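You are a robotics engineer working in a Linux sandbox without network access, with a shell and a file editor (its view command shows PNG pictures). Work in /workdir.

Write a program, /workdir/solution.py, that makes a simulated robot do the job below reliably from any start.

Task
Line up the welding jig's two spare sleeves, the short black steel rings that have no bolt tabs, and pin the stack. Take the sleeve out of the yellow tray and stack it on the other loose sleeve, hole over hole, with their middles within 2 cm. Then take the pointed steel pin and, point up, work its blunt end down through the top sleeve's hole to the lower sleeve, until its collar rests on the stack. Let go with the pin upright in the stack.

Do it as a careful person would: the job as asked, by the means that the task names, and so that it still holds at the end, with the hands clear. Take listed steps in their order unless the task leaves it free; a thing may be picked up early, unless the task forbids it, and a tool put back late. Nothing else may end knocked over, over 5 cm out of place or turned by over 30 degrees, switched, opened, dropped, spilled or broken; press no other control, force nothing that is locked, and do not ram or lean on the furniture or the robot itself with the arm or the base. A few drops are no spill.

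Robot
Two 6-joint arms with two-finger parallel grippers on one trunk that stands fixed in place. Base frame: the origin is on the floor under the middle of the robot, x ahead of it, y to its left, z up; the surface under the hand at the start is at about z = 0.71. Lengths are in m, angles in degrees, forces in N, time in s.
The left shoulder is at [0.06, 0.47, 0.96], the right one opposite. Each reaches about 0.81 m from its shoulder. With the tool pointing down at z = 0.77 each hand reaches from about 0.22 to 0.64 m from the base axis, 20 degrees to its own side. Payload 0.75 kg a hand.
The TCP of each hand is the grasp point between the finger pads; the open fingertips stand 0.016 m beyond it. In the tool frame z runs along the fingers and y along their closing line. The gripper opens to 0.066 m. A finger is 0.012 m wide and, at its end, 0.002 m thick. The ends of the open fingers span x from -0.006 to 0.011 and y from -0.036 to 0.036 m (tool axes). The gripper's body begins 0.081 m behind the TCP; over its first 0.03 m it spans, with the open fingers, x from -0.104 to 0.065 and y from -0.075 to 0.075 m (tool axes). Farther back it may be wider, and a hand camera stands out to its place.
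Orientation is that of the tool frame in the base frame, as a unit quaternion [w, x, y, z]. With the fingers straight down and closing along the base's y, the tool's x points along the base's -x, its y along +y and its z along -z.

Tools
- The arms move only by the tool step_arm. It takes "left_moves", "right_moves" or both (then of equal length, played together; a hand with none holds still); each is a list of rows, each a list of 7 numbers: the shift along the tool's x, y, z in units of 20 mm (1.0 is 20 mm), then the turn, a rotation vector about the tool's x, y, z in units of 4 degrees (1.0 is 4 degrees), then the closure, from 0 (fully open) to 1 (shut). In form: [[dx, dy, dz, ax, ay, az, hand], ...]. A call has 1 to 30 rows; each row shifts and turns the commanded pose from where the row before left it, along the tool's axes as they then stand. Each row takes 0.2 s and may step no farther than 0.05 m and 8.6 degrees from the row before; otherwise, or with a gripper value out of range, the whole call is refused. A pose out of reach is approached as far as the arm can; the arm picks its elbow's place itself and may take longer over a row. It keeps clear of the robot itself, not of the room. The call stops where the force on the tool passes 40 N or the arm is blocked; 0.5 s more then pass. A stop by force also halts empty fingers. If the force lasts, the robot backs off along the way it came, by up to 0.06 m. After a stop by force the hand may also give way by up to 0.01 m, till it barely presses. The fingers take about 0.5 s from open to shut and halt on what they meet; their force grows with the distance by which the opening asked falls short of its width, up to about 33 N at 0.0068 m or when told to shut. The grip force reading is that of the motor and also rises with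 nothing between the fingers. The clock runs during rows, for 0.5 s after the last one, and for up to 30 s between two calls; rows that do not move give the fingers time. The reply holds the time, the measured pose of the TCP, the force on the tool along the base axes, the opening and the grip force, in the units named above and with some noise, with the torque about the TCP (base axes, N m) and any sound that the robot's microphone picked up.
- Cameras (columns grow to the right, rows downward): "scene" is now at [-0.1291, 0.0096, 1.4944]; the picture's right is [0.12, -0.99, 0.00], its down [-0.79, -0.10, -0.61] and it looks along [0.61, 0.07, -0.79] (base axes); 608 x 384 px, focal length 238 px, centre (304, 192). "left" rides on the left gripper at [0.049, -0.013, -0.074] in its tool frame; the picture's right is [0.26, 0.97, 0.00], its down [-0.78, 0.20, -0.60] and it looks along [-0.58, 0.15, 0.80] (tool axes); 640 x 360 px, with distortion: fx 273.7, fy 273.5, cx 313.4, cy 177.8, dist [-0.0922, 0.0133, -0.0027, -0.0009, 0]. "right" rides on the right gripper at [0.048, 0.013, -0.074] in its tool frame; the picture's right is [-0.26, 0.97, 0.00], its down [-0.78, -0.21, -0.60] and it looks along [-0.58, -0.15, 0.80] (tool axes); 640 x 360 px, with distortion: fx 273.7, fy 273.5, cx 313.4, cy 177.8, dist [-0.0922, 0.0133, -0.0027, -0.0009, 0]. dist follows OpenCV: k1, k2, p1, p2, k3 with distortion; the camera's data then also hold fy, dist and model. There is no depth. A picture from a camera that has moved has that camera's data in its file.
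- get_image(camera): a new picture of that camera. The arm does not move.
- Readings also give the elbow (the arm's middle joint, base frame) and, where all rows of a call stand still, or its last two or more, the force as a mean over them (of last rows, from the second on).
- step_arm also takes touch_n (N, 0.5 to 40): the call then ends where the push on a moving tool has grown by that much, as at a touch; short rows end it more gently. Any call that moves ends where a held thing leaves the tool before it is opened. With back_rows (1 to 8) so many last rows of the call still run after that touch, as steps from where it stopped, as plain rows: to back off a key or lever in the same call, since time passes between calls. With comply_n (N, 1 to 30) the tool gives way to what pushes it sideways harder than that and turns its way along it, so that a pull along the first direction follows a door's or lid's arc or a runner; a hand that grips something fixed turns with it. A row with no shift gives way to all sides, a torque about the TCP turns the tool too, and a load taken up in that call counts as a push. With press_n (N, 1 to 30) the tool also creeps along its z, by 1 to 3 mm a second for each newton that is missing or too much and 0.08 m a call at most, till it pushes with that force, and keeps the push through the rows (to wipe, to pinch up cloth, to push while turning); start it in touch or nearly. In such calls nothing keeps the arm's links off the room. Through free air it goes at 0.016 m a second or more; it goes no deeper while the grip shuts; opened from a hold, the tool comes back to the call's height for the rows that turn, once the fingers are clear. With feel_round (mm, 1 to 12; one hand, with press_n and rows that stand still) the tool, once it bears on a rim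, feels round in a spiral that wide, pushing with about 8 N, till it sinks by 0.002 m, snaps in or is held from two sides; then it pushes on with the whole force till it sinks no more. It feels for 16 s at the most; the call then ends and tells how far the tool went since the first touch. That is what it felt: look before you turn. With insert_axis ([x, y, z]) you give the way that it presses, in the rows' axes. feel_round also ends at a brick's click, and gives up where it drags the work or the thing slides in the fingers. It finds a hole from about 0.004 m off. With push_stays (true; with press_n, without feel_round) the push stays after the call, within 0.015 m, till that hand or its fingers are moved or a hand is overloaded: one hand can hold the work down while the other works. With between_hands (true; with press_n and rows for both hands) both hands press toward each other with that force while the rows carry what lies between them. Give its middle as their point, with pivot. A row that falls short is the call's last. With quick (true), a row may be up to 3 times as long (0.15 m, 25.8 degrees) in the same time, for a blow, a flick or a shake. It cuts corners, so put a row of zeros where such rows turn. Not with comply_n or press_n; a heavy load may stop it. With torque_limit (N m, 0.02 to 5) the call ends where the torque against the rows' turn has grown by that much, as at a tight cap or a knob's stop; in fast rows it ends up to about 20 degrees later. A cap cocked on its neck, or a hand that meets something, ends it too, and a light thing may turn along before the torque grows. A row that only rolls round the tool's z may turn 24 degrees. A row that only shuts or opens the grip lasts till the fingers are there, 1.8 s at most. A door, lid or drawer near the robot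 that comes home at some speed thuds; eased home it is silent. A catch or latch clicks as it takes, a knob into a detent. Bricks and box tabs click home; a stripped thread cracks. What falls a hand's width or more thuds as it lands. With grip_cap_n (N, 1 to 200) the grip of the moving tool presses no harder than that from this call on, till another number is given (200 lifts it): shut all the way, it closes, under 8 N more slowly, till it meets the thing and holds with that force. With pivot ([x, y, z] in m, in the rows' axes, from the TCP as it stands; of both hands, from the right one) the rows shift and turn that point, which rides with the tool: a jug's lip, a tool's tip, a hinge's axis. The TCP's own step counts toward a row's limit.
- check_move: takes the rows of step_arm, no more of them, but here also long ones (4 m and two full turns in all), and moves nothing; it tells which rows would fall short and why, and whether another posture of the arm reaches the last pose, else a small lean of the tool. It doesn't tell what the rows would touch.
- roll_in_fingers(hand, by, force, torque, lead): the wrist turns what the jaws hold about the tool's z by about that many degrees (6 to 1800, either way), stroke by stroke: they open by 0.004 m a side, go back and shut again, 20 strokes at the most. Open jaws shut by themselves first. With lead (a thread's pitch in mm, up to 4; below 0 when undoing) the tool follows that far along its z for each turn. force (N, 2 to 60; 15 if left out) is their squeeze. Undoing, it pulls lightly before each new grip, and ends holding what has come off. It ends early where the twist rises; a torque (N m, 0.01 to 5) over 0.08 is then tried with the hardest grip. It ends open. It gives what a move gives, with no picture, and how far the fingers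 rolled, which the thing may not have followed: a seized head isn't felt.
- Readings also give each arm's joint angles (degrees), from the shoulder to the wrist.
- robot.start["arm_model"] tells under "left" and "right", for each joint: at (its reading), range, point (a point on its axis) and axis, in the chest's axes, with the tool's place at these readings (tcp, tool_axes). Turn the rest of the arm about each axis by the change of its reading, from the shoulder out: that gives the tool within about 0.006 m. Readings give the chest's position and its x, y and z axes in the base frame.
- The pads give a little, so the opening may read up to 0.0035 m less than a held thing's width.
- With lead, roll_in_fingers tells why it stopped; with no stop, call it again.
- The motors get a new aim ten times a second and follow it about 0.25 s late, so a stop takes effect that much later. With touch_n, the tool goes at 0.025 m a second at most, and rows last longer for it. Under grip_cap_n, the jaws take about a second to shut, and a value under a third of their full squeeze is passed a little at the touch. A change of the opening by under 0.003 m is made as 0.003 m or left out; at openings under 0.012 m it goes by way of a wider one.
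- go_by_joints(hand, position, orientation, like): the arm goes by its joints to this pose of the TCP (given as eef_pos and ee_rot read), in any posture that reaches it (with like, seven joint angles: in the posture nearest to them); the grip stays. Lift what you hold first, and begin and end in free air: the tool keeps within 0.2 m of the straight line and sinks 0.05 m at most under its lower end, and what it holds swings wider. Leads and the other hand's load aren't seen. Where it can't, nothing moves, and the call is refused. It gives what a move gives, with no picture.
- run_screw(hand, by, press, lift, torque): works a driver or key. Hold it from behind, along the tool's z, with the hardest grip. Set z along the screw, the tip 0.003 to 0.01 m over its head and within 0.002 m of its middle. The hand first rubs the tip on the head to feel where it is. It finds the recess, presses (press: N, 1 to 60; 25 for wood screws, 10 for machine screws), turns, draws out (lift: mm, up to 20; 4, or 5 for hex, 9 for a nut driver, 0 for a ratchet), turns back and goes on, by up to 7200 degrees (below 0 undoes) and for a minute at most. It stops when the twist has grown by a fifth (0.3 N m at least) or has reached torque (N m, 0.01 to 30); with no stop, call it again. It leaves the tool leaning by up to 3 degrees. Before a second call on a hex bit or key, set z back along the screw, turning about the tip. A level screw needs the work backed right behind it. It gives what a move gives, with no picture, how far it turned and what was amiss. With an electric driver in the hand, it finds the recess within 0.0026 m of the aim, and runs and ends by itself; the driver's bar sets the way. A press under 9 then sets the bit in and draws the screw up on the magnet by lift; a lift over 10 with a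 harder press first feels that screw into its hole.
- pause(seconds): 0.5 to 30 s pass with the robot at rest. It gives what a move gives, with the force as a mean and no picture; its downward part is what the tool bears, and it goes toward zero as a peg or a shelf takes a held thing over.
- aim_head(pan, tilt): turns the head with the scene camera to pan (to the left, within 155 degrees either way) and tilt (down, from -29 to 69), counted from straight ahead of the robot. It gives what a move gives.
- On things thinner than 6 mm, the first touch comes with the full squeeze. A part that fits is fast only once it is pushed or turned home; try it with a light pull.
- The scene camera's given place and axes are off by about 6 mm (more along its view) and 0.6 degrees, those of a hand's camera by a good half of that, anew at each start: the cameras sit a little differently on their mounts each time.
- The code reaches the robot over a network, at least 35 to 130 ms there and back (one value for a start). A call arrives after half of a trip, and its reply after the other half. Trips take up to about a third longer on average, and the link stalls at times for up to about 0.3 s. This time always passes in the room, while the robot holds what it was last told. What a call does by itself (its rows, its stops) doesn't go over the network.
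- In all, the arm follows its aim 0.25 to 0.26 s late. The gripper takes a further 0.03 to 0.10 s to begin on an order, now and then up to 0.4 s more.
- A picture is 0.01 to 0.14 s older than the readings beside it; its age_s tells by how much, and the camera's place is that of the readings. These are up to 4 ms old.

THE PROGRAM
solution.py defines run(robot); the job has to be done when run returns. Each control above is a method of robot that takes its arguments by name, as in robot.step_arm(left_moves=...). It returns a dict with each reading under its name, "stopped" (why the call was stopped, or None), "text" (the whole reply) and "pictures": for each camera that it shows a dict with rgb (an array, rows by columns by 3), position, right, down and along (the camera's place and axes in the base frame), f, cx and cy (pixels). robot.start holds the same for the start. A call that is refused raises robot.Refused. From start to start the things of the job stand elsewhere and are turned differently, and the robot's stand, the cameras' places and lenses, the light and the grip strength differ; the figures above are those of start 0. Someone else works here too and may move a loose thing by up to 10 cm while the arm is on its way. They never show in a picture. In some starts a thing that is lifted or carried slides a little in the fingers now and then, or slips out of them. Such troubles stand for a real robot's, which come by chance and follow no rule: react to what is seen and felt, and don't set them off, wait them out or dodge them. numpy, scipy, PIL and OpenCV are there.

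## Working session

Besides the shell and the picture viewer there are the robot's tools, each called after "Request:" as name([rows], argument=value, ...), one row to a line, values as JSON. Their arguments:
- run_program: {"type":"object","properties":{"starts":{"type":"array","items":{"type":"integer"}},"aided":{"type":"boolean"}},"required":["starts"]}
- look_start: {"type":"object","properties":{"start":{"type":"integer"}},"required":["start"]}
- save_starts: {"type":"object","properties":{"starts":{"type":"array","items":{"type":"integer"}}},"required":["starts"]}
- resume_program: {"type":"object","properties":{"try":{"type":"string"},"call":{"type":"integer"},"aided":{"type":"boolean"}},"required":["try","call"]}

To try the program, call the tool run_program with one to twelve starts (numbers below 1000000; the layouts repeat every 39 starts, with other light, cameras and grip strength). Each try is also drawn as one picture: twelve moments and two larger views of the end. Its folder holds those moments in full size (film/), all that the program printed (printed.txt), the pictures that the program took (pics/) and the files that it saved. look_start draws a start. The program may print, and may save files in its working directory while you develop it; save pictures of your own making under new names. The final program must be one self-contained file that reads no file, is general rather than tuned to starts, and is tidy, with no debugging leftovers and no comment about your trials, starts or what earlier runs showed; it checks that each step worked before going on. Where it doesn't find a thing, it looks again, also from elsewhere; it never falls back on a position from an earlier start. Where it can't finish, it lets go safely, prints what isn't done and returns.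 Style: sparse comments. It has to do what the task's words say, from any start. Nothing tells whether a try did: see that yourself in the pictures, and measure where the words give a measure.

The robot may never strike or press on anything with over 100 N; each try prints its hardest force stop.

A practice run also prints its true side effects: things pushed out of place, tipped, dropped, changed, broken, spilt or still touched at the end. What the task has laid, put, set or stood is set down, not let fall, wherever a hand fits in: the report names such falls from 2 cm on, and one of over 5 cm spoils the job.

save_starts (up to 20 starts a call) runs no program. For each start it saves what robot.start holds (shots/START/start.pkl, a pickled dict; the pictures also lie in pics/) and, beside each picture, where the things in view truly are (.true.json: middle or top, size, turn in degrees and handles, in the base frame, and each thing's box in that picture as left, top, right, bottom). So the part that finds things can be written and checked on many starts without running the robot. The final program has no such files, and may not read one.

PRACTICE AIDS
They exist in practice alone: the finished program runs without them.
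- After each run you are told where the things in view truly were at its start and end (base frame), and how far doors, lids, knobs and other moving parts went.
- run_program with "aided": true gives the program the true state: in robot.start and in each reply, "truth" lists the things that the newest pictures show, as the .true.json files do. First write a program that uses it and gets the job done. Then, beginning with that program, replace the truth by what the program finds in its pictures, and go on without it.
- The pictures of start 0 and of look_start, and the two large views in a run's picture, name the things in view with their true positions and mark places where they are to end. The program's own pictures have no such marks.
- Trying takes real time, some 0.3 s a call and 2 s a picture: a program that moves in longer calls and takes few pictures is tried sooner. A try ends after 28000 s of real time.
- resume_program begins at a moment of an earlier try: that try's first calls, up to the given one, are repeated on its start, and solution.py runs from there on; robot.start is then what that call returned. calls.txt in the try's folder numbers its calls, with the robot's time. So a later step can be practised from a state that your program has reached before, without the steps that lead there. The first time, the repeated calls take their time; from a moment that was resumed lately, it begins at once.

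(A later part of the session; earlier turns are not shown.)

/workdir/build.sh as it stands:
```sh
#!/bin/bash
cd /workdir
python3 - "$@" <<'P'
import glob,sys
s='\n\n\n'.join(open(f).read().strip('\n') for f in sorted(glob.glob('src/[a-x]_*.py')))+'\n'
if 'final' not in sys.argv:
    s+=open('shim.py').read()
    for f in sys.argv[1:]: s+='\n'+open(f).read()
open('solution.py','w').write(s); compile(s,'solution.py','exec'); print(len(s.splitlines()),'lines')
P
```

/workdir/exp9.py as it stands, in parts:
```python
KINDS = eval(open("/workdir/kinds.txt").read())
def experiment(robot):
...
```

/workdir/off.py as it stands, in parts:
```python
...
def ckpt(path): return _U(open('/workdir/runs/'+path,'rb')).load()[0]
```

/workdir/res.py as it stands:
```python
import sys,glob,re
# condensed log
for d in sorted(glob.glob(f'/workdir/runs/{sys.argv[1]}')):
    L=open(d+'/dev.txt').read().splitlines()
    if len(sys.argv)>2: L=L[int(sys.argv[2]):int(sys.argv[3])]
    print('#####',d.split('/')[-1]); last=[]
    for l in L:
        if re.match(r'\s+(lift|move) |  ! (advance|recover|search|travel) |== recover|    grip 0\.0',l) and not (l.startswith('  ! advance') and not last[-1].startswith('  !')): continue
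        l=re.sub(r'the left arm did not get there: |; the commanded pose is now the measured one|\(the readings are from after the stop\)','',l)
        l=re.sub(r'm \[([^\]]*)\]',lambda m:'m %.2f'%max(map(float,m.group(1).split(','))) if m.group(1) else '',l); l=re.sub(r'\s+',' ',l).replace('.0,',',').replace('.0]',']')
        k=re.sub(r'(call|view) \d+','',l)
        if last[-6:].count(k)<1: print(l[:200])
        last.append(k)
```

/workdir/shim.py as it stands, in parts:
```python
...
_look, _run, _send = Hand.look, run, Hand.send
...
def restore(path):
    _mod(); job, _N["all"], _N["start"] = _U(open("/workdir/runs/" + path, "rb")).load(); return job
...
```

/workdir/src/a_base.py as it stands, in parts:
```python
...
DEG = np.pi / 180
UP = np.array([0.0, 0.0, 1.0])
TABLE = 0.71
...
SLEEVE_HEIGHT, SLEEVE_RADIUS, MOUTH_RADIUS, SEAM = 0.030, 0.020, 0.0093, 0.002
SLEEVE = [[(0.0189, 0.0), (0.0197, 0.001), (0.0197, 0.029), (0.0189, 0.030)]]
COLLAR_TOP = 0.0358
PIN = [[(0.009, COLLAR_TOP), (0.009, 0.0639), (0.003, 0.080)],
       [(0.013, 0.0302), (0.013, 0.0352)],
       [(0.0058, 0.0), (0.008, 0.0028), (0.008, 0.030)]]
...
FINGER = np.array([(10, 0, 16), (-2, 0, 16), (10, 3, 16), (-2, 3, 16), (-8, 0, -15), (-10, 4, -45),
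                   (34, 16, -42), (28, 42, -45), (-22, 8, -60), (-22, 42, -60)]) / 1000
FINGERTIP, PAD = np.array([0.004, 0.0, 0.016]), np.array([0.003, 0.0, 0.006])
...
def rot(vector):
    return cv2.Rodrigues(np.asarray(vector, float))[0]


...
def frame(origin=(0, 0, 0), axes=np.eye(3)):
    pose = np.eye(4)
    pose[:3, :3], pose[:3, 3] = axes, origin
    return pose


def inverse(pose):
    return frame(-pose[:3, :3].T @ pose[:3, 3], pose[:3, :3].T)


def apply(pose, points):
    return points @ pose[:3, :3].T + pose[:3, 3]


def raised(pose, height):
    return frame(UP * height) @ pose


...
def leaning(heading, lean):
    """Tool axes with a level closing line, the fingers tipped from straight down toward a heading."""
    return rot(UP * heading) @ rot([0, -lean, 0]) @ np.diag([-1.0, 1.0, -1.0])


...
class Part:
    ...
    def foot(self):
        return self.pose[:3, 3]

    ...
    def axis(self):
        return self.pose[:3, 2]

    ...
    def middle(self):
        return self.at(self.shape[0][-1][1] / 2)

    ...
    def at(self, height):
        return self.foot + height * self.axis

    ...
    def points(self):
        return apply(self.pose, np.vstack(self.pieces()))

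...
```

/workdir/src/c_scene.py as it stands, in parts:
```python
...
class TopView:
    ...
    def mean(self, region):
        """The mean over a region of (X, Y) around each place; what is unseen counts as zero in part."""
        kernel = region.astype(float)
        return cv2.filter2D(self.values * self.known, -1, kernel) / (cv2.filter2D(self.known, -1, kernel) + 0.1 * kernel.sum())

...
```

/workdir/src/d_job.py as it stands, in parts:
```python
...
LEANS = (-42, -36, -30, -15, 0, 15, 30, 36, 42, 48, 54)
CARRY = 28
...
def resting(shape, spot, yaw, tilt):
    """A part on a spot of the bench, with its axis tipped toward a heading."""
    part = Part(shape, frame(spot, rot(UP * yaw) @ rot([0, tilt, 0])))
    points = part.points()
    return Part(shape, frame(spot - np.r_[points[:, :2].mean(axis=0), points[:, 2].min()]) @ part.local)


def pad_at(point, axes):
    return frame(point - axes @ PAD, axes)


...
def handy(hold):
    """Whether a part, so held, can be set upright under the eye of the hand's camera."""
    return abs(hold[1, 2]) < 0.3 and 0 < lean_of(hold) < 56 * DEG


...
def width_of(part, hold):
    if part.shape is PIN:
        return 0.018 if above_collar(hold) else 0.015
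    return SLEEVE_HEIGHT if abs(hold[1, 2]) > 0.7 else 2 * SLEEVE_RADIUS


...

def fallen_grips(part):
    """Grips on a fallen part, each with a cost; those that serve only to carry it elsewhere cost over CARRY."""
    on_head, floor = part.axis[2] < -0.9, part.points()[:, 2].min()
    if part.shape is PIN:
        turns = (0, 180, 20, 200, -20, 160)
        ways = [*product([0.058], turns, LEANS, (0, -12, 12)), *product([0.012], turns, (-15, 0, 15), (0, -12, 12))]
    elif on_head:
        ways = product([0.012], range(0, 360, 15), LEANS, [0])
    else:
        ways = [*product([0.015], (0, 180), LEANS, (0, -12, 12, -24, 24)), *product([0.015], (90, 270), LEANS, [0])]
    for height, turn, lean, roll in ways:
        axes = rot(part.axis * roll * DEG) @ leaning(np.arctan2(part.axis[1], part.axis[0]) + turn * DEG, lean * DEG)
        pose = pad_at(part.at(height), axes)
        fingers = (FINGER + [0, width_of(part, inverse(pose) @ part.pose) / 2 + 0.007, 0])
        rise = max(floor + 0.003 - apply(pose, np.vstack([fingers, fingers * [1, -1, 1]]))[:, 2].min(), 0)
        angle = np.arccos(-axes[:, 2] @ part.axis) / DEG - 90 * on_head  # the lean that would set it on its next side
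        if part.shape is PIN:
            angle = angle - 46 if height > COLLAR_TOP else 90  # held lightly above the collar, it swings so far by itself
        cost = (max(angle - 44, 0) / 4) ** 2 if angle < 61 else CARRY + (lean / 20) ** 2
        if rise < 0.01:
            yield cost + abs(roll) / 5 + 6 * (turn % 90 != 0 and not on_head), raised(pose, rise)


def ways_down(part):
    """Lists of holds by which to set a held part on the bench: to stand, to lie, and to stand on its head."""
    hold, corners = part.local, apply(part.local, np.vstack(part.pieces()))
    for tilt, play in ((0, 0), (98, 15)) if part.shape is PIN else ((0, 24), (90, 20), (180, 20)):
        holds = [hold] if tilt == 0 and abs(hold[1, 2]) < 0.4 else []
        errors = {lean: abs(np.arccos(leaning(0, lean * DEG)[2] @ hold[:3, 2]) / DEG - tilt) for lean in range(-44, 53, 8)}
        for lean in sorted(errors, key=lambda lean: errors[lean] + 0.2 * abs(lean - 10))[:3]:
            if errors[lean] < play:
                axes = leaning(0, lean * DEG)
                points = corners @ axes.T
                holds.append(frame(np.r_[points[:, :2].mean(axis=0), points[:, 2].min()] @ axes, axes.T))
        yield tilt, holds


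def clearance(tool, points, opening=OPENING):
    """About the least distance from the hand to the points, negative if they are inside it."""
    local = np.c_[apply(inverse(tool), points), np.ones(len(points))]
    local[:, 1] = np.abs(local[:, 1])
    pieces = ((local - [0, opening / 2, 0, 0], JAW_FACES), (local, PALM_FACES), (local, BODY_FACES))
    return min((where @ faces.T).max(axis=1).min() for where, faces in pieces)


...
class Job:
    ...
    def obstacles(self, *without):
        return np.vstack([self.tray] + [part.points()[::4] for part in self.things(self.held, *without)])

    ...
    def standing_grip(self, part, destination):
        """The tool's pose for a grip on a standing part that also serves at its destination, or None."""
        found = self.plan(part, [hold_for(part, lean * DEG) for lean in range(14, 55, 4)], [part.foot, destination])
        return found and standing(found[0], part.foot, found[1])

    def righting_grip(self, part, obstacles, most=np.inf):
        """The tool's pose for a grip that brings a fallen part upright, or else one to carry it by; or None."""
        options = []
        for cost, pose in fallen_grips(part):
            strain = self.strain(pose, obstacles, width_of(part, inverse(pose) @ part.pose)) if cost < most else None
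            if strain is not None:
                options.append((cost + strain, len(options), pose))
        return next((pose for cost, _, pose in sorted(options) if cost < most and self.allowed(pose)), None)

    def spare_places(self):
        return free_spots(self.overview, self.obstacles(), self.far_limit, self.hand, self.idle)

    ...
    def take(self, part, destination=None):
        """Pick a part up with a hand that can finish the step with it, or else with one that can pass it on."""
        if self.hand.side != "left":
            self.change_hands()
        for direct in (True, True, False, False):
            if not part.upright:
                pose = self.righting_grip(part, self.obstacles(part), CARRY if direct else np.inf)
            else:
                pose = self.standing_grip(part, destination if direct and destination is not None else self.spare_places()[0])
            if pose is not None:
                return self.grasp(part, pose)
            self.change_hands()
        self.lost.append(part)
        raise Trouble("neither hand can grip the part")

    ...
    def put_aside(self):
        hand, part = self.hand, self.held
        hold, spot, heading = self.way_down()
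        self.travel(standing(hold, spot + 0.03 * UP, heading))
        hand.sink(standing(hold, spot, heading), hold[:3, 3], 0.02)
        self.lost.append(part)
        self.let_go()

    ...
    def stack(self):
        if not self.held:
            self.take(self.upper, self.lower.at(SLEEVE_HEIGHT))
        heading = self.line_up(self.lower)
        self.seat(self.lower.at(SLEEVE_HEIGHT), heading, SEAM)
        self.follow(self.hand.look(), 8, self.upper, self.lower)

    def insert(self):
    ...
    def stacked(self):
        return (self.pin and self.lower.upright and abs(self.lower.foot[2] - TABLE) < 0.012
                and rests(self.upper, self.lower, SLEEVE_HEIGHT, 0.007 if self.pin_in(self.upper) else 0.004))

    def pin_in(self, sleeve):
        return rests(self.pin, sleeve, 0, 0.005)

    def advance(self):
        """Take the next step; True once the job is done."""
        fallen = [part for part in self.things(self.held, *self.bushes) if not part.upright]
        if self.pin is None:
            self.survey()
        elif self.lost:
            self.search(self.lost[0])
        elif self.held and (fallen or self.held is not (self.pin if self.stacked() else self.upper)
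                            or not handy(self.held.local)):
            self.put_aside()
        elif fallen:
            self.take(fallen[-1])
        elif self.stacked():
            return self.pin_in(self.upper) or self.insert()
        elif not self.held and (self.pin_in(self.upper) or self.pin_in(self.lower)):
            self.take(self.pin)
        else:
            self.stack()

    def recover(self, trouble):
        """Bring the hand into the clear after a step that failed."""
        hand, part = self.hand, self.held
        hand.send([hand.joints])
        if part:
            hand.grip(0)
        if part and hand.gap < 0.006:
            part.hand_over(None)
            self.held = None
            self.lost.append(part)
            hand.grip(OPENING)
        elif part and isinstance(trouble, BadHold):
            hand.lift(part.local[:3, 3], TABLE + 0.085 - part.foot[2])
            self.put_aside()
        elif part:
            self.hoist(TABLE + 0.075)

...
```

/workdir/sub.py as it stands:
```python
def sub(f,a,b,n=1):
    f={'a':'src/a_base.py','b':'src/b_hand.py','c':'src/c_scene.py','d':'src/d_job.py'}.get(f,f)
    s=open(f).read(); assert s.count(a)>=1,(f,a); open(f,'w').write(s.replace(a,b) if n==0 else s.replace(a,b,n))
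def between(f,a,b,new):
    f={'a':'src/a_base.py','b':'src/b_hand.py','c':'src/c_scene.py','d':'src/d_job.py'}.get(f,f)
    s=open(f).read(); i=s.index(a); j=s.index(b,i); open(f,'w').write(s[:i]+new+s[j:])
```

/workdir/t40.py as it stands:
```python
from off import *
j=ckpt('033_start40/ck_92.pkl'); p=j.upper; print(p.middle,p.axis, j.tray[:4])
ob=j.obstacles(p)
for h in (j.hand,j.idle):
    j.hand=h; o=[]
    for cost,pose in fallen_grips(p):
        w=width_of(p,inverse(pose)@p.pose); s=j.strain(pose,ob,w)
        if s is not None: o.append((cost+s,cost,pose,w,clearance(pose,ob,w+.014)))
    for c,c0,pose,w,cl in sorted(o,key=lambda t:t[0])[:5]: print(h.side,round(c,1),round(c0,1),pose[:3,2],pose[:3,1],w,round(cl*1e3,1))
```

```bash
cd /workdir; cat > /tmp/e.py <<'E'
import sys; sys.path.insert(0,'/workdir')
from sub import *
sub('d','''            yield cost + abs(roll) / 5 + 6 * (turn % 90 != 0 and not on_head), raised(pose, rise)
''','''            yield cost + abs(roll) / 5 + 6 * (turn % 90 != 0 and not on_head), raised(pose, rise)
        if turn in (90, 270) and not on_head:  # by the top of its ends, which stands out over the tray's rim
            yield cost + 15, frame(part.at(height) + 0.012 * UP - axes @ FINGERTIP, axes)
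''')
E
python3 /tmp/e.py; cat > mc2.py <<'E'
# first grips for a sleeve in the tray, often against a wall
from mc import *
def two(a):
    d,seed=a; rng=np.random.default_rng(seed)
    j=ckpt(d); j.failed_grips=[]; j.far_limit=j.pin.foot[0]+.05; part=j.upper; tilt=[0,90,180][seed%3]
    c=j.tray[:4].mean(0); half=np.ptp(j.tray[:4],axis=0)[:2]/2-.005
    spot=np.r_[c[:2]+rng.uniform(-1.1,1.1,2)*half,TABLE+.004]; yaw=rng.uniform(0,7)
    p=resting(SLEEVE,spot,yaw,tilt*DEG); q=p.points()[:,:2]-c[:2]
    spot[:2]+=np.maximum(-half-q.min(0),0)-np.maximum(q.max(0)-half,0); part.local=resting(SLEEVE,spot,yaw,tilt*DEG).local
    s='%s tilt %d rel %s abs %s yaw %.0f:'%(d[4:12],tilt,((spot-c)[:2]*1e3).round(),spot[:2],np.degrees(yaw))
    for k in range(4):
        pose=j.righting_grip(part,j.obstacles(part),CARRY if k<2 else np.inf) if tilt else j.standing_grip(part,j.lower.at(.03) if k<2 else j.spare_places()[0])
        if pose is not None: break
        j.hand,j.idle=j.idle,j.hand
    else: return s+' NO GRIP'
    w=width_of(part,inverse(pose)@part.pose)
    return s+' k%d w%.0f room %.1f up %.0f'%(k,w*1e3,1e3*clearance(pose,j.obstacles(part),w+.014),(apply(pose,PAD)-part.middle)[2]*1e3)
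if __name__=='__main__':
    D=[sorted(glob.glob(d+'/ck_*'),key=lambda f:int(f.split('_')[-1][:-4]))[1][5:] for d in sorted(glob.glob('runs/025_start*'))]
    with mp.Pool(2) as P:
        R=P.map(two,[(D[k//3%len(D)],k) for k in range(int(sys.argv[1]),int(sys.argv[2]))])
    for t in (0,90,180):
        r=[s for s in R if 'tilt %d '%t in s]; print(t,len(r),'no grip',sum('NO' in s for s in r),'neg',sum('room -' in s for s in r))
        for s in r:
            if 'NO' in s or 'room -' in s: print('  ',s)
E
time python3 mc2.py 0 72
```

```text
0 24 no grip 5 neg 3
   start11/ tilt 0 rel [-59. -41.] abs [0.2  0.14] yaw 321: NO GRIP
   start17/ tilt 0 rel [ 73. -33.] abs [0.38 0.2 ] yaw 242: NO GRIP
   start19/ tilt 0 rel [-44.  49.] abs [0.22 0.23] yaw 76: NO GRIP
   start2/c tilt 0 rel [35. 49.] abs [0.3  0.23] yaw 138: k0 w40 room -2.9 up 2
   start28/ tilt 0 rel [58. 16.] abs [0.36 0.2 ] yaw 285: k0 w40 room -2.3 up 2
   start13/ tilt 0 rel [47. -9.] abs [0.31 0.12] yaw 344: k0 w40 room -1.5 up 2
   start2/c tilt 0 rel [ 62. -30.] abs [0.33 0.15] yaw 102: NO GRIP
   start5/c tilt 0 rel [72. 29.] abs [0.36 0.26] yaw 29: NO GRIP
90 24 no grip 0 neg 0
180 24 no grip 7 neg 1
   start11/ tilt 180 rel [53. 47.] abs [0.31 0.22] yaw 207: NO GRIP
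   start13/ tilt 180 rel [-30.  49.] abs [0.23 0.18] yaw 128: NO GRIP
   start2/c tilt 180 rel [ 62. -51.] abs [0.33 0.13] yaw 224: NO GRIP
   start11/ tilt 180 rel [59. 41.] abs [0.32 0.22] yaw 51: NO GRIP
   start13/ tilt 180 rel [-58. -37.] abs [0.2  0.09] yaw 163: NO GRIP
   start19/ tilt 180 rel [51. 49.] abs [0.32 0.23] yaw 220: NO GRIP
   start2/c tilt 180 rel [-62.  34.] abs [0.2  0.21] yaw 133: NO GRIP
   start23/ tilt 180 rel [ 48. -53.] abs [0.49 0.18] yaw 393: k2 w40 room -0.6 up 3
real	0m51.653s
user	1m30.100s
sys	0m1.687s
```

```bash
cd /workdir; cat > /tmp/e.py <<'E'
import sys; sys.path.insert(0,'/workdir')
from sub import *
between('d','def fallen_grips','def ways_down','''def other_grips(part):
    """Grips on a fallen or hemmed-in part, each with a cost; those that serve only to carry it cost over CARRY."""
    on_end, levels = abs(part.axis[2]) > 0.9, part.points()[:, 2]
    if part.shape is PIN:
        turns = (0, 180, 20, 200, -20, 160)
        ways = [*product([0.058], turns, LEANS, (0, -12, 12)), *product([0.012], turns, (-15, 0, 15), (0, -12, 12))]
    elif on_end:
        ways = product([0.015 + 0.003 * part.axis[2]], range(0, 360, 15), LEANS, [0])
    else:
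        ways = [*product([0.015], (0, 180), LEANS, (0, -12, 12, -24, 24)), *product([0.015], (90, 270), LEANS, [0])]
    for height, turn, lean, roll in ways:
        axes = rot(part.axis * roll * DEG) @ leaning(np.arctan2(part.axis[1], part.axis[0]) + turn * DEG, lean * DEG)
        pose = pad_at(part.at(height), axes)
        fingers = FINGER + [0, width_of(part, inverse(pose) @ part.pose) / 2 + 0.007, 0]
        rise = max(levels.min() + 0.003 - apply(pose, np.vstack([fingers, fingers * [1, -1, 1]]))[:, 2].min(), 0)
        angle = np.arccos(-axes[:, 2] @ part.axis) / DEG - 90 * (part.axis[2] < -0.9)  # the lean to its next side
        if part.shape is PIN:
            angle = angle - 46 if height > COLLAR_TOP else 90  # held lightly above the collar, it swings so far itself
        cost = (max(angle - 44, 0) / 4) ** 2 if angle < 61 else CARRY + (lean / 20) ** 2
        if rise < 0.01:
            yield cost + abs(roll) / 5 + 6 * (turn % 90 != 0 and not on_end), raised(pose, rise)
        if part.shape is SLEEVE and (on_end or turn in (90, 270)):  # by its very top, beside the tray's wall
            yield max(cost, CARRY) + 15, frame(np.r_[part.middle[:2], levels.max() - 0.008] - axes @ FINGERTIP, axes)


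''')
sub('d','in fallen_grips(part)','in other_grips(part)')
sub('d','''            if not part.upright:
                pose = self.righting_grip(part, self.obstacles(part), CARRY if direct else np.inf)
            else:
                pose = self.standing_grip(part, destination if direct and destination is not None else self.spare_places()[0])
            if pose is not None:
''','''            pose = None
            if part.upright:
                goal = destination if direct and destination is not None else self.spare_places()[0]
                pose = self.standing_grip(part, goal)
            if not part.upright or (pose is None and part is not self.pin and not direct):
                pose = self.righting_grip(part, self.obstacles(part), CARRY if direct else np.inf)
            if pose is not None:
''')
sub('d','''        if not self.held:
            self.take(self.upper, self.lower.at(SLEEVE_HEIGHT))
''','')
sub('d','''        if not self.held:
            self.take(pin, upper.at(SLEEVE_HEIGHT))
''','')
between('d','        elif self.held and (fallen','    def recover','''        elif self.held:
            if fallen or self.held is not (self.pin if self.stacked() else self.upper) or not handy(self.held.local):
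                self.put_aside()
            elif self.held is self.upper:
                self.stack()
            else:
                self.insert()
        elif fallen:
            self.take(fallen[-1])
        elif self.stacked() and self.pin_in(self.upper):
            return True
        elif self.stacked():
            self.take(self.pin, self.upper.at(SLEEVE_HEIGHT))
        elif self.pin_in(self.upper) or self.pin_in(self.lower):
            self.take(self.pin)
        else:
            self.take(self.upper, self.lower.at(SLEEVE_HEIGHT))
        return False

''')
sub('d','< 56 * DEG','< 58 * DEG')
E
python3 /tmp/e.py; cat sub.py; sed -n '/def advance/,/def recover/p' src/d_job.py; sed -i 's/        if pose is not None: break/        if pose is None and not tilt and k>1: pose=j.righting_grip(part,j.obstacles(part))\n        if pose is not None: break/' mc2.py; sed -i 's/fallen_grips/other_grips/' t40.py; time python3 mc2.py 0 72
```

```text
def sub(f,a,b,n=1):
    f={'a':'src/a_base.py','b':'src/b_hand.py','c':'src/c_scene.py','d':'src/d_job.py'}.get(f,f)
    s=open(f).read(); assert s.count(a)>=1,(f,a); open(f,'w').write(s.replace(a,b) if n==0 else s.replace(a,b,n))
def between(f,a,b,new):
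    f={'a':'src/a_base.py','b':'src/b_hand.py','c':'src/c_scene.py','d':'src/d_job.py'}.get(f,f)
    s=open(f).read(); i=s.index(a); j=s.index(b,i); open(f,'w').write(s[:i]+new+s[j:])
    def advance(self):
        """Take the next step; True once the job is done."""
        fallen = [part for part in self.things(self.held, *self.bushes) if not part.upright]
        if self.pin is None:
            self.survey()
        elif self.lost:
            self.search(self.lost[0])
        elif self.held:
            if fallen or self.held is not (self.pin if self.stacked() else self.upper) or not handy(self.held.local):
                self.put_aside()
            elif self.held is self.upper:
                self.stack()
            else:
                self.insert()
        elif fallen:
            self.take(fallen[-1])
        elif self.stacked() and self.pin_in(self.upper):
            return True
        elif self.stacked():
            self.take(self.pin, self.upper.at(SLEEVE_HEIGHT))
        elif self.pin_in(self.upper) or self.pin_in(self.lower):
            self.take(self.pin)
        else:
            self.take(self.upper, self.lower.at(SLEEVE_HEIGHT))
        return False

    def recover(self, trouble):
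0 24 no grip 1 neg 5
   start11/ tilt 0 rel [-59. -41.] abs [0.2  0.14] yaw 321: k2 w40 room -1.7 up 14
   start19/ tilt 0 rel [-44.  49.] abs [0.22 0.23] yaw 76: NO GRIP
   start2/c tilt 0 rel [35. 49.] abs [0.3  0.23] yaw 138: k0 w40 room -2.9 up 2
   start28/ tilt 0 rel [58. 16.] abs [0.36 0.2 ] yaw 285: k0 w40 room -2.3 up 2
   start13/ tilt 0 rel [47. -9.] abs [0.31 0.12] yaw 344: k0 w40 room -1.5 up 2
   start2/c tilt 0 rel [ 62. -30.] abs [0.33 0.15] yaw 102: k2 w40 room -2.7 up 3
90 24 no grip 0 neg 0
180 24 no grip 5 neg 1
   start11/ tilt 180 rel [53. 47.] abs [0.31 0.22] yaw 207: NO GRIP
   start13/ tilt 180 rel [-30.  49.] abs [0.23 0.18] yaw 128: NO GRIP
   start2/c tilt 180 rel [ 62. -51.] abs [0.33 0.13] yaw 224: NO GRIP
   start11/ tilt 180 rel [59. 41.] abs [0.32 0.22] yaw 51: NO GRIP
   start19/ tilt 180 rel [51. 49.] abs [0.32 0.23] yaw 220: NO GRIP
   start23/ tilt 180 rel [ 48. -53.] abs [0.49 0.18] yaw 393: k2 w40 room -0.6 up 3
real	0m47.546s
user	1m26.913s
sys	0m1.656s
```

```bash
cd /workdir; ./build.sh; python3 t40.py
```

```text
1458 lines
[0.43 0.19 0.74] [ 0.01  1.   -0.  ] [[0.26 0.15 0.74]
 [0.26 0.3  0.74]
 [0.46 0.3  0.74]
 [0.46 0.15 0.74]]
left 44.3 43.0 [ 0.  0. -1.] [0.01 1.   0.  ] 0.03 9.7
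left 44.7 43.6 [-0.26  0.   -0.97] [0.01 1.   0.  ] 0.03 9.6
left 46.2 43.6 [ 0.26 -0.   -0.97] [0.01 1.   0.  ] 0.03 8.0
left 49.5 45.2 [ 0.5  -0.   -0.87] [-0.01 -1.    0.  ] 0.03 7.5
left 49.6 46.2 [ 0.59 -0.01 -0.81] [-0.01 -1.    0.  ] 0.03 6.9
```

Request:
run_program(starts=[40], aided=true)

```text
start 40: the program ran to its end; ended at 179 s after 174 calls; force stops 0; side effects: none; picture: runs/034_start40/film.png
truly, at the start (base frame, m): spare bush middle [0.33, 0.23, 0.729], turned -90.0 degrees; spare bush middle [0.498, 0.009, 0.725], turned -25.0 degrees; locating pin middle [0.53, 0.18, 0.75], turned -90.0 degrees; shim middle [0.5, -0.215, 0.711], turned -65.0 degrees; pin tray middle [0.35, 0.23, 0.727], turned -90.0 degrees; shim middle [0.61, -0.275, 0.712], turned -125.0 degrees; gusset bracket middle [0.65, 0.2, 0.728], turned -78.0 degrees
truly, at the end (base frame, m): spare bush middle [0.498, 0.009, 0.755], turned -43.0 degrees; spare bush middle [0.498, 0.009, 0.725], turned -25.0 degrees; locating pin middle [0.497, 0.01, 0.78], turned -106.0 degrees; shim middle [0.5, -0.215, 0.711], turned -65.0 degrees; pin tray middle [0.35, 0.23, 0.727], turned -90.0 degrees; gusset bracket middle [0.65, 0.2, 0.728], turned -78.0 degrees; shim middle [0.61, -0.275, 0.712], turned -125.0 degrees; front right hand clamp middle [0.773, -0.068, 1.195], turned to -0.0 degrees (shut 0.0, open 75.0)
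truly, parts that move: front right hand clamp turns from 0 (shut) to 75 (open) degrees: -0 at the start, -0 to -0 on the way, -0 at the end
Done: the sleeves are stacked and pinned.
```

```bash
cd /workdir; cat exp10.py; grep -l restore exp*.py; sed -n 55,62p runs/033_start40/calls.txt | cut -c1-150; sed -n 90,94p runs/033_start40/calls.txt | cut -c1-150
```

```text
def experiment(robot):
    job = restore("028_start33/ck_404.pkl"); job.failed_grips = []; job.steps = job.setbacks = 0
    hand, pin = job.hand, job.pin
    def truth():
        return [(t["centre"], t.get("tilt")) for t in hand.robot.get_image(camera="left")["truth"] if t["name"] == "locating pin"]
    job.search(pin)
    for cap in eval(open("/workdir/caps.txt").read()):
        yaw = np.arctan2(pin.axis[1], pin.axis[0])
        opts = [pad_at(pin.at(0.054) * [1, 1, 0] + 0.724 * UP, leaning(yaw + t, l * DEG)) for t in (0, np.pi) for l in (0, 10, -10, 20)]
        pose = next(p for p in opts if job.strain(p, job.obstacles(pin), .018) is not None)
        hold = inverse(pose) @ pin.pose
        job.travel(backed(pose, 0.07)); hand.grip(0.034)
        for distance in (0.03, 0.0, 0.0):
            job.follow(hand.look(), 20 if distance > 0.025 else 8, pin)
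            hand.move(backed(pin.pose @ inverse(hold), distance), PAD, LOOSE if distance else SNUG)
        hand.sink(hand.pose, PAD, 0.008)
        hand.grip(0.034); hand.closure = 1.0
        r = robot.step_arm(left_moves=[[0] * 6 + [1.0]] * 12, grip_cap_n=cap); hand.note(r)
        print("cap", cap, "gap", hand.gap, "force", r["left_finger_force"], truth())
        start = hand.pose
        try:
            for k in range(1, 8):
                hand.move(raised(start, 0.009 * k), PAD, SNUG * [2, 2, 1.5, 2, 2, 2])
                print("  z %.1f" % (hand.pose[2, 3] * 1e3), hand.gap, _N["last"]["left_finger_force"], truth())
            robot.pause(seconds=3); print("  pause", truth())
            hand.sink(start, PAD, 0.0)
        except Trouble as t: print(t)
        r = robot.step_arm(left_moves=[[0] * 6 + [1.0]], grip_cap_n=200); hand.note(r)
        hand.grip(OPENING); print("  after", truth()); hand.rise(TABLE + .12)
        job.lost.append(pin); job.search(pin)
        if pin.upright: break
exp10.py
exp3.py
exp6.py
exp8.py
55 64.6 s step_arm
56 66.2 s step_arm
57 67.0 s step_arm
58 68.9 s step_arm
59 69.0 s get_image
60 69.1 s check_move
61 69.2 s check_move
62 69.2 s check_move
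90 92.1 s check_move
91 94.9 s step_arm
92 95.0 s get_image
93 99.3 s check_move
94 99.3 s check_move
```

```bash
cd /workdir; cat > exp11.py <<'E'
def experiment(robot):
    global Job
    job = restore(open("/workdir/from.txt").read().strip()); job.trouble = None
    cls = Job; Job = lambda r: job
    _sys.modules["solmod"].Job = cls
    globals()["_mod"] = lambda: None
    _run(robot)
E
echo 033_start40/ck_92.pkl > from.txt; ./build.sh exp11.py
```

```text
1466 lines
```

Request:
resume_program(try="033_start40", call=92, aided=true)

```text
start 40: the program ran to its end; ended at 399 s after 314 calls; force stops 0; side effects: none; picture: runs/035_start40/film.png
truly, at the start (base frame, m): spare bush middle [0.33, 0.23, 0.729], turned -90.0 degrees; spare bush middle [0.498, 0.009, 0.725], turned -25.0 degrees; locating pin middle [0.53, 0.18, 0.75], turned -90.0 degrees; shim middle [0.5, -0.215, 0.711], turned -65.0 degrees; pin tray middle [0.35, 0.23, 0.727], turned -90.0 degrees; shim middle [0.61, -0.275, 0.712], turned -125.0 degrees; gusset bracket middle [0.65, 0.2, 0.728], turned -78.0 degrees
truly, at the end (base frame, m): spare bush middle [0.499, 0.007, 0.755], turned -47.0 degrees; spare bush middle [0.498, 0.009, 0.725], turned -25.0 degrees; locating pin middle [0.5, 0.007, 0.78], turned -106.0 degrees; shim middle [0.5, -0.215, 0.711], turned -65.0 degrees; gusset bracket middle [0.65, 0.2, 0.728], turned -78.0 degrees; pin tray middle [0.35, 0.227, 0.727], turned -91.0 degrees; shim middle [0.61, -0.275, 0.712], turned -125.0 degrees; front right hand clamp middle [0.773, -0.068, 1.195], turned to -0.0 degrees (shut 0.0, open 75.0)
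truly, parts that move: front right hand clamp turns from 0 (shut) to 75 (open) degrees: -0 at the start, -0 to -0 on the way, -0 at the end
Done: the sleeves are stacked and pinned.
```

```bash
cd /workdir; python3 res.py 035_start40 | head -48; echo '{"upper":["tilt","drop","tilt"],"pin":[None,None,"bad"],"seed":5}' > kinds.txt; ./build.sh exp9.py
```

```text
##### 035_start40
== advance, call 92
hand right
hand left
 v0 upper [427.1 177.7 735.8] m 0.77 
 v1 upper [427. 177.9 735.4] m 0.74 
 v2 upper [426.9 178. 735.3] m 0.73 
 v3 upper [426. 177.9 735. ] m 0.71 
 v4 upper [426.1 177.8 734.8] m 0.75 
 grip 0 0.0299
 v5 held [ 2.6 -14.7 26.4] ax [-103.4 57.3] m 0.92 gap 0.0299 z 749.3
== advance, call 120
put_aside upper
 way down lean 12 [0.33 0.07 0.71] heading -56 axis [ 0.82 0.58 -0.01]
 sink 20 [-1.67 1.59 -1.45 0.3 0.36 0.08] lag 0.81 0.26
 let go at [319.26 59.9 731.35] [ 0.82 0.57 -0.01]
 sightings 7 [(0.97, [334, 64, 731], [0.8, 0.6, 0]), (0.96, [334, 64, 731], [0.8, 0.6, -0]), (0.96, [334, 64, 731], [0.8, 0.6, -0])]
search upper [334. 64. 731.] [0.82 0.57 0. ] 0.0 view 12
 v13 upper [321.3 56.9 731.1] m 0.92 
 v14 upper [321.1 57.1 730.5] m 0.84 
 v15 upper [321. 56.8 730.5] m 0.83 
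 v16 upper [321. 56.7 730.5] m 0.83 
 v17 upper [320.7 56.7 730.2] m 0.81 
 grip 0 0.0416
 v18 held [-6.4 -0. 16.1] ax [-47.6 -0.7] m 0.84 gap 0.0416 z 746.8
== advance, call 208
put_aside upper
 way down lean -44 [0.39 0.07 0.71] heading -140 axis [0.04 0.05 1. ]
 sink 19 [-0.91 1.72 -1.67 0.47 0.23 0.2 ] lag 0.60 -0.18
 let go at [390.28 67.55 712.88] [0.04 0.06 1. ]
 sightings 7 [(0.99, [390, 68, 727], [0, -0, 1]), (0.98, [390, 68, 726], [-0, -0, 1])]
search upper [390. 68. 727.] [ 0. -0. 1.] 0.0 view 25
plan left (22, -50.5)
 v26 upper [389.2 68.3 712.4] m 0.96 
 v27 upper [388.9 68.8 711.8] m 0.93 
 v28 upper [388.8 68.7 711.3] m 0.82 
 grip 0 0.0416
 v29 held [10.5 -0.1 22.5] ax [21.6 0.2] m 0.91 gap 0.0416 z 727.3
== advance, call 295
plan left (21.6, -46.1)
 v30 held [10.5 -0.1 22.5] ax [21.6 0.2] m 0.91 gap 0.0416 z 770.4
 v30 lower [503. 9.3 713. ] m 0.91 rel [-34.95 -24.7 27.4 ]
 v31 held [10.5 -0.1 22.5] ax [21.6 0.2] m 0.88 gap 0.0416 z 761.1
 v31 lower [504. 9.6 711.9] m 0.83 rel [-0.71 -1.32 19.24]
 v32 held [10.5 -0.1 22.5] ax [21.6 0.2] m 0.89 gap 0.0416 z 746.0
 v32 lower [503.8 9.4 711.8] m 0.79 rel [1.07 1.16 4.14]
 sink 9 [-0.65 1.32 -0.04 0.18 0.21 0.11] lag 0.41 0.06
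 v33 held [11.9 0.2 22.2] ax [20.3 -0.4] m 0.93 gap 0.0398 z 741.8
1498 lines
```

Request:
run_program(starts=[13,3,20,33,2,11,28,19], aided=true)

```text
start 13: the program ran to its end; ended at 413 s after 765 calls; force stops 0; side effects: none; picture: runs/036_start13/film.png
truly, at the start (base frame, m): spare bush middle [0.23, 0.13, 0.729], turned -90.0 degrees; spare bush middle [0.228, -0.082, 0.725], turned -116.0 degrees; locating pin middle [0.43, 0.08, 0.75], turned -90.0 degrees; shim middle [0.4, -0.315, 0.711], turned -65.0 degrees; pin tray middle [0.25, 0.13, 0.727], turned -90.0 degrees; front right hand clamp middle [0.673, -0.169, 1.195], turned to -0.0 degrees (shut 0.0, open 75.0); shim middle [0.51, -0.375, 0.712], turned -125.0 degrees; gusset bracket middle [0.55, 0.1, 0.728], turned -78.0 degrees
truly, at the end (base frame, m): spare bush middle [0.228, -0.081, 0.755], turned -30.0 degrees; spare bush middle [0.228, -0.082, 0.725], turned -115.0 degrees; locating pin middle [0.227, -0.082, 0.78], turned -116.0 degrees; pin tray middle [0.25, 0.13, 0.727], turned -90.0 degrees; shim middle [0.4, -0.315, 0.711], turned -65.0 degrees; shim middle [0.51, -0.375, 0.712], turned -125.0 degrees; gusset bracket middle [0.55, 0.1, 0.728], turned -78.0 degrees
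truly, parts that move: front right hand clamp turns from 0 (shut) to 75 (open) degrees: -0 at the start, -0 to -0 on the way, -0 at the end
{'upper': 'drop', 'pin': 'bad'}
advance: pretended slip
advance: pretended
Done: the sleeves are stacked and pinned.

start 3: the program ran to its end; ended at 391 s after 363 calls; force stops 0; side effects: none; picture: runs/036_start3/film.png
truly, at the start (base frame, m): spare bush middle [0.28, 0.18, 0.729], turned -90.0 degrees; spare bush middle [0.379, 0.036, 0.725], turned 108.0 degrees; locating pin middle [0.48, 0.13, 0.75], turned -90.0 degrees; shim middle [0.45, -0.265, 0.711], turned -65.0 degrees; pin tray middle [0.3, 0.18, 0.727], turned -90.0 degrees; gusset bracket middle [0.6, 0.15, 0.728], turned -78.0 degrees; shim middle [0.56, -0.325, 0.712], turned -125.0 degrees; gusset bracket middle [0.5, 0.69, 0.758], turned -90.0 degrees; front right hand clamp middle [0.723, -0.119, 1.195], turned to -0.0 degrees (shut 0.0, open 75.0)
truly, at the end (base frame, m): spare bush middle [0.379, 0.034, 0.755], turned 71.0 degrees; spare bush middle [0.38, 0.035, 0.725], turned 110.0 degrees; locating pin middle [0.379, 0.035, 0.78], turned -104.0 degrees; pin tray middle [0.3, 0.18, 0.727], turned -90.0 degrees; gusset bracket middle [0.6, 0.15, 0.728], turned -78.0 degrees; shim middle [0.45, -0.265, 0.711], turned -65.0 degrees; shim middle [0.56, -0.325, 0.712], turned -125.0 degrees
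truly, parts that move: front right hand clamp turns from 0 (shut) to 75 (open) degrees: -0 at the start, -0 to -0 on the way, -0 at the end
{'upper': 'drop', 'pin': None}
advance: pretended slip
Done: the sleeves are stacked and pinned.

start 20: the program ran to its end; ended at 579 s after 519 calls; force stops 0; side effects: none; picture: runs/036_start20/film.png
truly, at the start (base frame, m): spare bush middle [0.33, 0.18, 0.729], turned -90.0 degrees; spare bush middle [0.41, 0.067, 0.725], turned 176.0 degrees; locating pin middle [0.53, 0.13, 0.75], turned -90.0 degrees; pin tray middle [0.35, 0.18, 0.727], turned -90.0 degrees; shim middle [0.5, -0.265, 0.711], turned -65.0 degrees
truly, at the end (base frame, m): spare bush middle [0.407, 0.069, 0.755], turned -58.0 degrees; spare bush middle [0.41, 0.067, 0.725], turned 176.0 degrees; locating pin middle [0.407, 0.069, 0.78], turned -103.0 degrees; pin tray middle [0.35, 0.18, 0.727], turned -90.0 degrees; gusset bracket middle [0.65, 0.15, 0.728], turned -78.0 degrees; shim middle [0.5, -0.265, 0.711], turned -65.0 degrees; shim middle [0.61, -0.325, 0.712], turned -125.0 degrees
truly, parts that move: front right hand clamp turns from 0 (shut) to 75 (open) degrees: -0 at the start, -0 to -0 on the way, -0 at the end
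{'upper': 'drop', 'pin': None}
advance: pretended slip
advance: a part has moved
advance: a part is not where it was
advance: a part has moved
advance: a part has moved
advance: a part has moved
Done: the sleeves are stacked and pinned.

start 33: the program ran to its end; ended at 452 s after 427 calls; force stops 0; side effects: none; picture: runs/036_start33/film.png
truly, at the start (base frame, m): spare bush middle [0.38, 0.28, 0.729], turned -90.0 degrees; spare bush middle [0.352, -0.008, 0.725], turned 172.0 degrees; locating pin middle [0.58, 0.23, 0.75], turned -90.0 degrees; pin tray middle [0.4, 0.28, 0.727], turned -90.0 degrees; shim middle [0.55, -0.165, 0.711], turned -65.0 degrees; shim middle [0.66, -0.225, 0.712], turned -125.0 degrees; gusset bracket middle [0.7, 0.25, 0.728], turned -78.0 degrees
truly, at the end (base frame, m): spare bush middle [0.352, -0.01, 0.755], turned -150.0 degrees; spare bush middle [0.352, -0.008, 0.725], turned 172.0 degrees; locating pin middle [0.352, -0.01, 0.78], turned -104.0 degrees; shim middle [0.55, -0.165, 0.711], turned -65.0 degrees; pin tray middle [0.4, 0.28, 0.727], turned -90.0 degrees; shim middle [0.66, -0.225, 0.712], turned -125.0 degrees
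{'upper': 'tilt', 'pin': 'bad'}
advance: pretended slip
advance: pretended
Done: the sleeves are stacked and pinned.

start 2: the program ran to its end; ended at 243 s after 240 calls; force stops 0; side effects: none; picture: runs/036_start2/film.png
truly, at the start (base frame, m): spare bush middle [0.23, 0.18, 0.729], turned -90.0 degrees; spare bush middle [0.312, -0.146, 0.725], turned -78.0 degrees; locating pin middle [0.43, 0.13, 0.75], turned -90.0 degrees; shim middle [0.4, -0.265, 0.711], turned -65.0 degrees; pin tray middle [0.25, 0.18, 0.727], turned -90.0 degrees; shim middle [0.51, -0.325, 0.712], turned -125.0 degrees; gusset bracket middle [0.55, 0.15, 0.728], turned -78.0 degrees; front right hand clamp middle [0.673, -0.119, 1.195], turned to -0.0 degrees (shut 0.0, open 75.0)
truly, at the end (base frame, m): spare bush middle [0.311, -0.146, 0.755], turned 52.0 degrees; spare bush middle [0.312, -0.146, 0.725], turned -77.0 degrees; locating pin middle [0.31, -0.146, 0.78], turned -146.0 degrees; shim middle [0.4, -0.265, 0.711], turned -65.0 degrees; shim middle [0.51, -0.325, 0.712], turned -125.0 degrees; pin tray middle [0.25, 0.18, 0.727], turned -90.0 degrees; gusset bracket middle [0.55, 0.15, 0.728], turned -78.0 degrees
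truly, parts that move: front right hand clamp turns from 0 (shut) to 75 (open) degrees: -0 at the start, -0 to -0 on the way, -0 at the end
{'upper': 'drop', 'pin': None}
advance: pretended slip
Done: the sleeves are stacked and pinned.

start 11: the program ran to its end; ended at 830 s after 839 calls; force stops 1, the hardest at 40 N; side effects: none; picture: runs/036_start11/film.png
truly, at the start (base frame, m): spare bush middle [0.23, 0.18, 0.729], turned -90.0 degrees; spare bush middle [0.344, -0.012, 0.725], turned -77.0 degrees; locating pin middle [0.43, 0.13, 0.75], turned -90.0 degrees; pin tray middle [0.25, 0.18, 0.727], turned -90.0 degrees; shim middle [0.4, -0.265, 0.711], turned -65.0 degrees; gusset bracket middle [0.55, 0.15, 0.728], turned -78.0 degrees; shim middle [0.51, -0.325, 0.712], turned -125.0 degrees
truly, at the end (base frame, m): spare bush middle [0.347, -0.007, 0.755], turned -56.0 degrees; spare bush middle [0.346, -0.007, 0.725], turned -81.0 degrees; locating pin middle [0.347, -0.007, 0.78], turned -106.0 degrees; pin tray middle [0.248, 0.2, 0.727], turned -85.0 degrees; gusset bracket middle [0.55, 0.15, 0.728], turned -78.0 degrees; shim middle [0.4, -0.265, 0.711], turned -65.0 degrees; shim middle [0.51, -0.325, 0.712], turned -125.0 degrees
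truly, parts that move: front right hand clamp turns from 0 (shut) to 75 (open) degrees: -0 at the start, -0 to -0 on the way, -0 at the end
{'upper': 'tilt', 'pin': None}
advance: pretended slip
advance: the left arm did not get there: stopped in row 13 (left hand): the held thing left the tool; the commanded pose is now the measured one
advance: a part has moved
advance: the left arm did not get there: stopped in row 2 (left hand): the force on the tool passed its limit at 40 N (the readings are from after the stop); the commanded pose is now the measured one
advance: the left arm did not get there: stopped in row 12 (left hand): the held thing left the tool; the commanded pose is now the measured one
advance: a part has moved
advance: a part has moved
advance: the left arm did not get there: stopped in row 5 (left hand): the held thing left the tool; the commanded pose is now the measured one
Done: the sleeves are stacked and pinned.

start 28: the program ran to its end; ended at 340 s after 318 calls; force stops 0; side effects: none; picture: runs/036_start28/film.png
truly, at the start (base frame, m): spare bush middle [0.28, 0.18, 0.729], turned -90.0 degrees; spare bush middle [0.338, -0.166, 0.725], turned 19.0 degrees; locating pin middle [0.48, 0.13, 0.75], turned -90.0 degrees; pin tray middle [0.3, 0.18, 0.727], turned -90.0 degrees; shim middle [0.45, -0.265, 0.711], turned -65.0 degrees; gusset bracket middle [0.6, 0.15, 0.728], turned -78.0 degrees; shim middle [0.56, -0.325, 0.712], turned -125.0 degrees; front right hand clamp middle [0.723, -0.119, 1.195], turned to -0.0 degrees (shut 0.0, open 75.0)
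truly, at the end (base frame, m): spare bush middle [0.336, -0.166, 0.755], turned -94.0 degrees; spare bush middle [0.338, -0.166, 0.725], turned 19.0 degrees; locating pin middle [0.337, -0.166, 0.78], turned -157.0 degrees; shim middle [0.45, -0.265, 0.711], turned -65.0 degrees; shim middle [0.56, -0.325, 0.712], turned -125.0 degrees; pin tray middle [0.3, 0.18, 0.727], turned -90.0 degrees; gusset bracket middle [0.6, 0.15, 0.728], turned -78.0 degrees
truly, parts that move: front right hand clamp turns from 0 (shut) to 75 (open) degrees: -0 at the start, -0 to -0 on the way, -0 at the end
{'upper': 'drop', 'pin': None}
advance: pretended slip
Done: the sleeves are stacked and pinned.

start 19: the program ran to its end; ended at 254 s after 241 calls; force stops 0; side effects: none; picture: runs/036_start19/film.png
truly, at the start (base frame, m): spare bush middle [0.23, 0.18, 0.729], turned -90.0 degrees; spare bush middle [0.344, -0.161, 0.725], turned -139.0 degrees; locating pin middle [0.43, 0.13, 0.75], turned -90.0 degrees; pin tray middle [0.25, 0.18, 0.727], turned -90.0 degrees; shim middle [0.4, -0.265, 0.711], turned -65.0 degrees; gusset bracket middle [0.55, 0.15, 0.728], turned -78.0 degrees; shim middle [0.51, -0.325, 0.712], turned -125.0 degrees; front right hand clamp middle [0.673, -0.119, 1.195], turned to -0.0 degrees (shut 0.0, open 75.0)
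truly, at the end (base frame, m): spare bush middle [0.343, -0.161, 0.755], turned -135.0 degrees; spare bush middle [0.344, -0.161, 0.725], turned -139.0 degrees; locating pin middle [0.343, -0.16, 0.78], turned -153.0 degrees; shim middle [0.4, -0.265, 0.711], turned -65.0 degrees; shim middle [0.51, -0.325, 0.712], turned -125.0 degrees; pin tray middle [0.249, 0.195, 0.727], turned -89.0 degrees; gusset bracket middle [0.55, 0.15, 0.728], turned -78.0 degrees
truly, parts that move: front right hand clamp turns from 0 (shut) to 75 (open) degrees: -0 at the start, -0 to -0 on the way, -0 at the end
{'upper': 'tilt', 'pin': None}
advance: pretended slip
Done: the sleeves are stacked and pinned.
```

```bash
cd /workdir; python3 res.py 036_start20 | sed -n 10,100p | cut -c1-150; python3 res.py 036_start19 | sed -n 10,30p| cut -c1-170
```

```text
 grip 0 0.0398
 v15 held [ 9.1 0.2 22.5] ax [14.1 -0.2] m 0.87 gap 0.0398 z 730.5
== advance, call 47
plan left (14.1, -49.0)
 grip 0 0.0
dropped upper [('spare bush', [0.391, 0.197, 0.729], 180), ('spare bush', [0.41, 0.067, 0.725], 0), ('locating pin', [0.53, 0.13, 0.75], 0)]
 ! advance pretended slip view 15 call 57
 sightings 7 [(0.99, [388, 195, 728], [-0, -0, -1]), (0.84, [388, 194, 728], [-0, 0, -1])]
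search upper [388. 195. 728.] [-0. -0. -1.] 0.0 view 22
 v23 upper [386.7 195. 744.5] m 0.98 
 v24 upper [386.3 194.8 744.6] m 0.88 
 v25 upper [386.5 194.7 744.4] m 0.91 
 v26 upper [386.5 194.8 744.2] m 0.92 
 v27 upper [386.6 194.4 744.1] m 0.78 
 grip 0 0.0398
 v28 held [ 9.3 0.7 -4.5] ax [143.6 -0.9] m 1.00 gap 0.0398 z 761.3
== advance, call 120
put_aside upper
 way down lean 52 [ 0.44 -0.09 0.71] heading -26 axis [ 0.89 -0.45 -0.03]
 sink 20 [-0.44 0.62 1.74 -0.14 0.04 -0.02] lag 0.07 -0.27
 let go at [427.03 -83.93 728.76] [ 0.89 -0.45 -0.03]
 sightings 3 [(0.94, [441, -91, 727], [0.9, -0.5, 0]), (0.76, [441, -91, 727], [0.9, -0.5, 0])]
search upper [441. -91. 727.] [ 0.89 -0.45 0.04] 0.0 view 31
hand right
cal True [-0. -0.16 -0.19 4.65 -1.15 -2.87]
 v44 upper [428.3 -68.8 727.1] m 0.98 
 ! advance a part has moved view 44 call 212
hand left
 v45 upper [429.4 -70.2 727.8] m 0.91 
 v46 upper [429.5 -70. 727.5] m 0.88 
 v47 upper [429.3 -69.8 727.4] m 0.86 
 v48 upper [429.3 -69.7 727.5] m 0.85 
 v49 upper [429.3 -69.7 727.2] m 0.90 
 grip 0 0.0426
 v50 held [-3.9 0. 20.5] ax [-50.9 0.3] m 0.86 gap 0.0426 z 740.3
== advance, call 244
put_aside upper
 way down lean -44 [ 0.41 -0.13 0.71] heading -106 axis [0.04 0.11 0.99]
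 sink 21 [-1.49 -1.64 1.51 -0.09 -0.09 -2.2 ] lag 0.98 0.62
 let go at [ 410.98 -130.09 710.75] [0.04 0.11 0.99]
 sightings 7 [(0.99, [412, -128, 722], [-0, 0, 1]), (0.99, [412, -128, 722], [-0, 0, 1])]
search upper [ 412. -128. 722.] [-0. 0. 1.] 0.0 view 57
hand left
plan left (42, -69.5)
 v58 upper [ 412.3 -128.2 707.2] m 0.37 MISS
 ! advance a part is not where it was view 58 call 314
 sightings 3 [(0.95, [465, -181, 723], [-0, -0, 1]), (0.94, [465, -181, 722], [-0, 0, 1])]
search upper [ 465. -181. 723.] [-0. -0. 1.] 0.0 view 61
plan left None
hand right
plan right (22, 25.5)
 v62 upper [ 467.7 -166.2 709.5] m 0.97 
 ! advance a part has moved view 62 call 336
hand left
plan left None
hand right
plan right (22, 46.7)
 v63 upper [ 467.8 -166.5 709.2] m 0.96 
 v64 upper [ 467.8 -166.9 709.1] m 0.92 
 v65 upper [ 468. -167.1 708.4] m 0.84 
 grip 0 0.0398
 v66 held [11.5 -0.1 22.1] ax [21.8 0.4] m 0.91 gap 0.0398 z 724.5
== advance, call 362
plan right (21.8, 57.1)
 v67 held [11.5 -0.1 22.1] ax [21.8 0.4] m 0.77 gap 0.0398 z 767.0
 v67 lower [401.1 78. 706.1] m 0.93 rel [-41.85 12.38 30.84]
 ! advance a part has moved view 67 call 369
 grip 0 0.0398
 v68 held [11.5 -0. 22.2] ax [21.9 0.4] m 0.86 gap 0.0398 z 788.6
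== advance, call 381
plan right (21.9, 78.1)
 v69 held [11.5 -0. 22.2] ax [21.9 0.4] m 0.94 gap 0.0398 z 772.4
 v69 lower [400.7 77.9 705.7] m 0.91 rel [-59.61 12.23 36.72]
 v70 held [10.4 -0.6 23.4] ax [21.3 0.8] m 0.90 gap 0.0398 z 751.3
 v70 lower [402. 77.5 705.6] m 0.66 rel [-0.76 0.76 15.71]
 v71 held [10.4 -0.6 23.4] ax [21.3 0.8] m 0.84 gap 0.0398 z 741.4
 v71 lower [402. 77.5 705.6] m 0.69 rel [-0.88 -0.34 5.74]
 sink 15 [-1.33 -1.34 0.88 -0.31 0.18 -0.19] lag 0.13 -0.47
 v72 held [10.8 -0.2 22.9] ax [21.4 0.5] m 0.89 gap 0.0398 z 734.9
 let go at [401.9 78.27 734.86] [ 0. -0. 1.]
 v73 upper [401.7 77.6 735.7] m 0.86 
 v73 lower [402.4 77.8 705.6] m 0.82 
== advance, call 413
hand left
plan left (22, -36.5)
 v74 pin [527.5 125.8 707.5] m 0.99 
 v75 pin [527.2 126. 708. ] m 0.99 
 v76 pin [527.2 126.1 708.5] m 0.98 
 grip 0 0.0171
 v77 held [22.3 0.6 53.2] ax [22.3 0. ] m 0.97 gap 0.0171 z 753.4
== advance, call 449
 grip 0 0.0395
 v15 held [12.6 -0.1 20.6] ax [33.9 0.1] m 0.82 gap 0.0395 z 727.9
== advance, call 49
plan left (33.9, -102.8)
 grip 0 0.0
dropped upper [('spare bush', [0.269, 0.084, 0.725], 0), ('spare bush', [0.344, -0.161, 0.725], 0), ('locating pin', [0.43, 0.13, 0.75], 0)]
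 ! advance pretended slip view 15 call 63
 sightings 7 [(0.91, [270, 85, 722], [0, 0, 1]), (0.9, [270, 85, 722], [0, 0, 1])]
search upper [270. 85. 722.] [0. 0. 1.] 0.0 view 22
plan left (34, 88.6)
 v23 upper [269.8 84.4 707.9] m 0.88 
 v24 upper [269.6 84.8 707.4] m 0.67 
 v25 upper [269.4 84.8 707.2] m 0.71 
 grip 0 0.0426
 v26 held [13.5 0.2 20.3] ax [33.6 -0.4] m 0.86 gap 0.0426 z 720.1
== advance, call 128
plan left (33.6, -65.5)
 v27 held [13.5 0.2 20.3] ax [33.6 -0.4] m 0.97 gap 0.0426 z 767.6
 v27 lower [ 344. -158.3 708.1] m 0.96 rel [-60.24 2.77 29.52]
 v28 held [13.5 0.2 20.3] ax [33.6 -0.4] m 0.97 gap 0.0426 z 754.1
 v28 lower [ 345.4 -159.1 707.3] m 0.98 rel [-2.84 -1.82 16.77]
```

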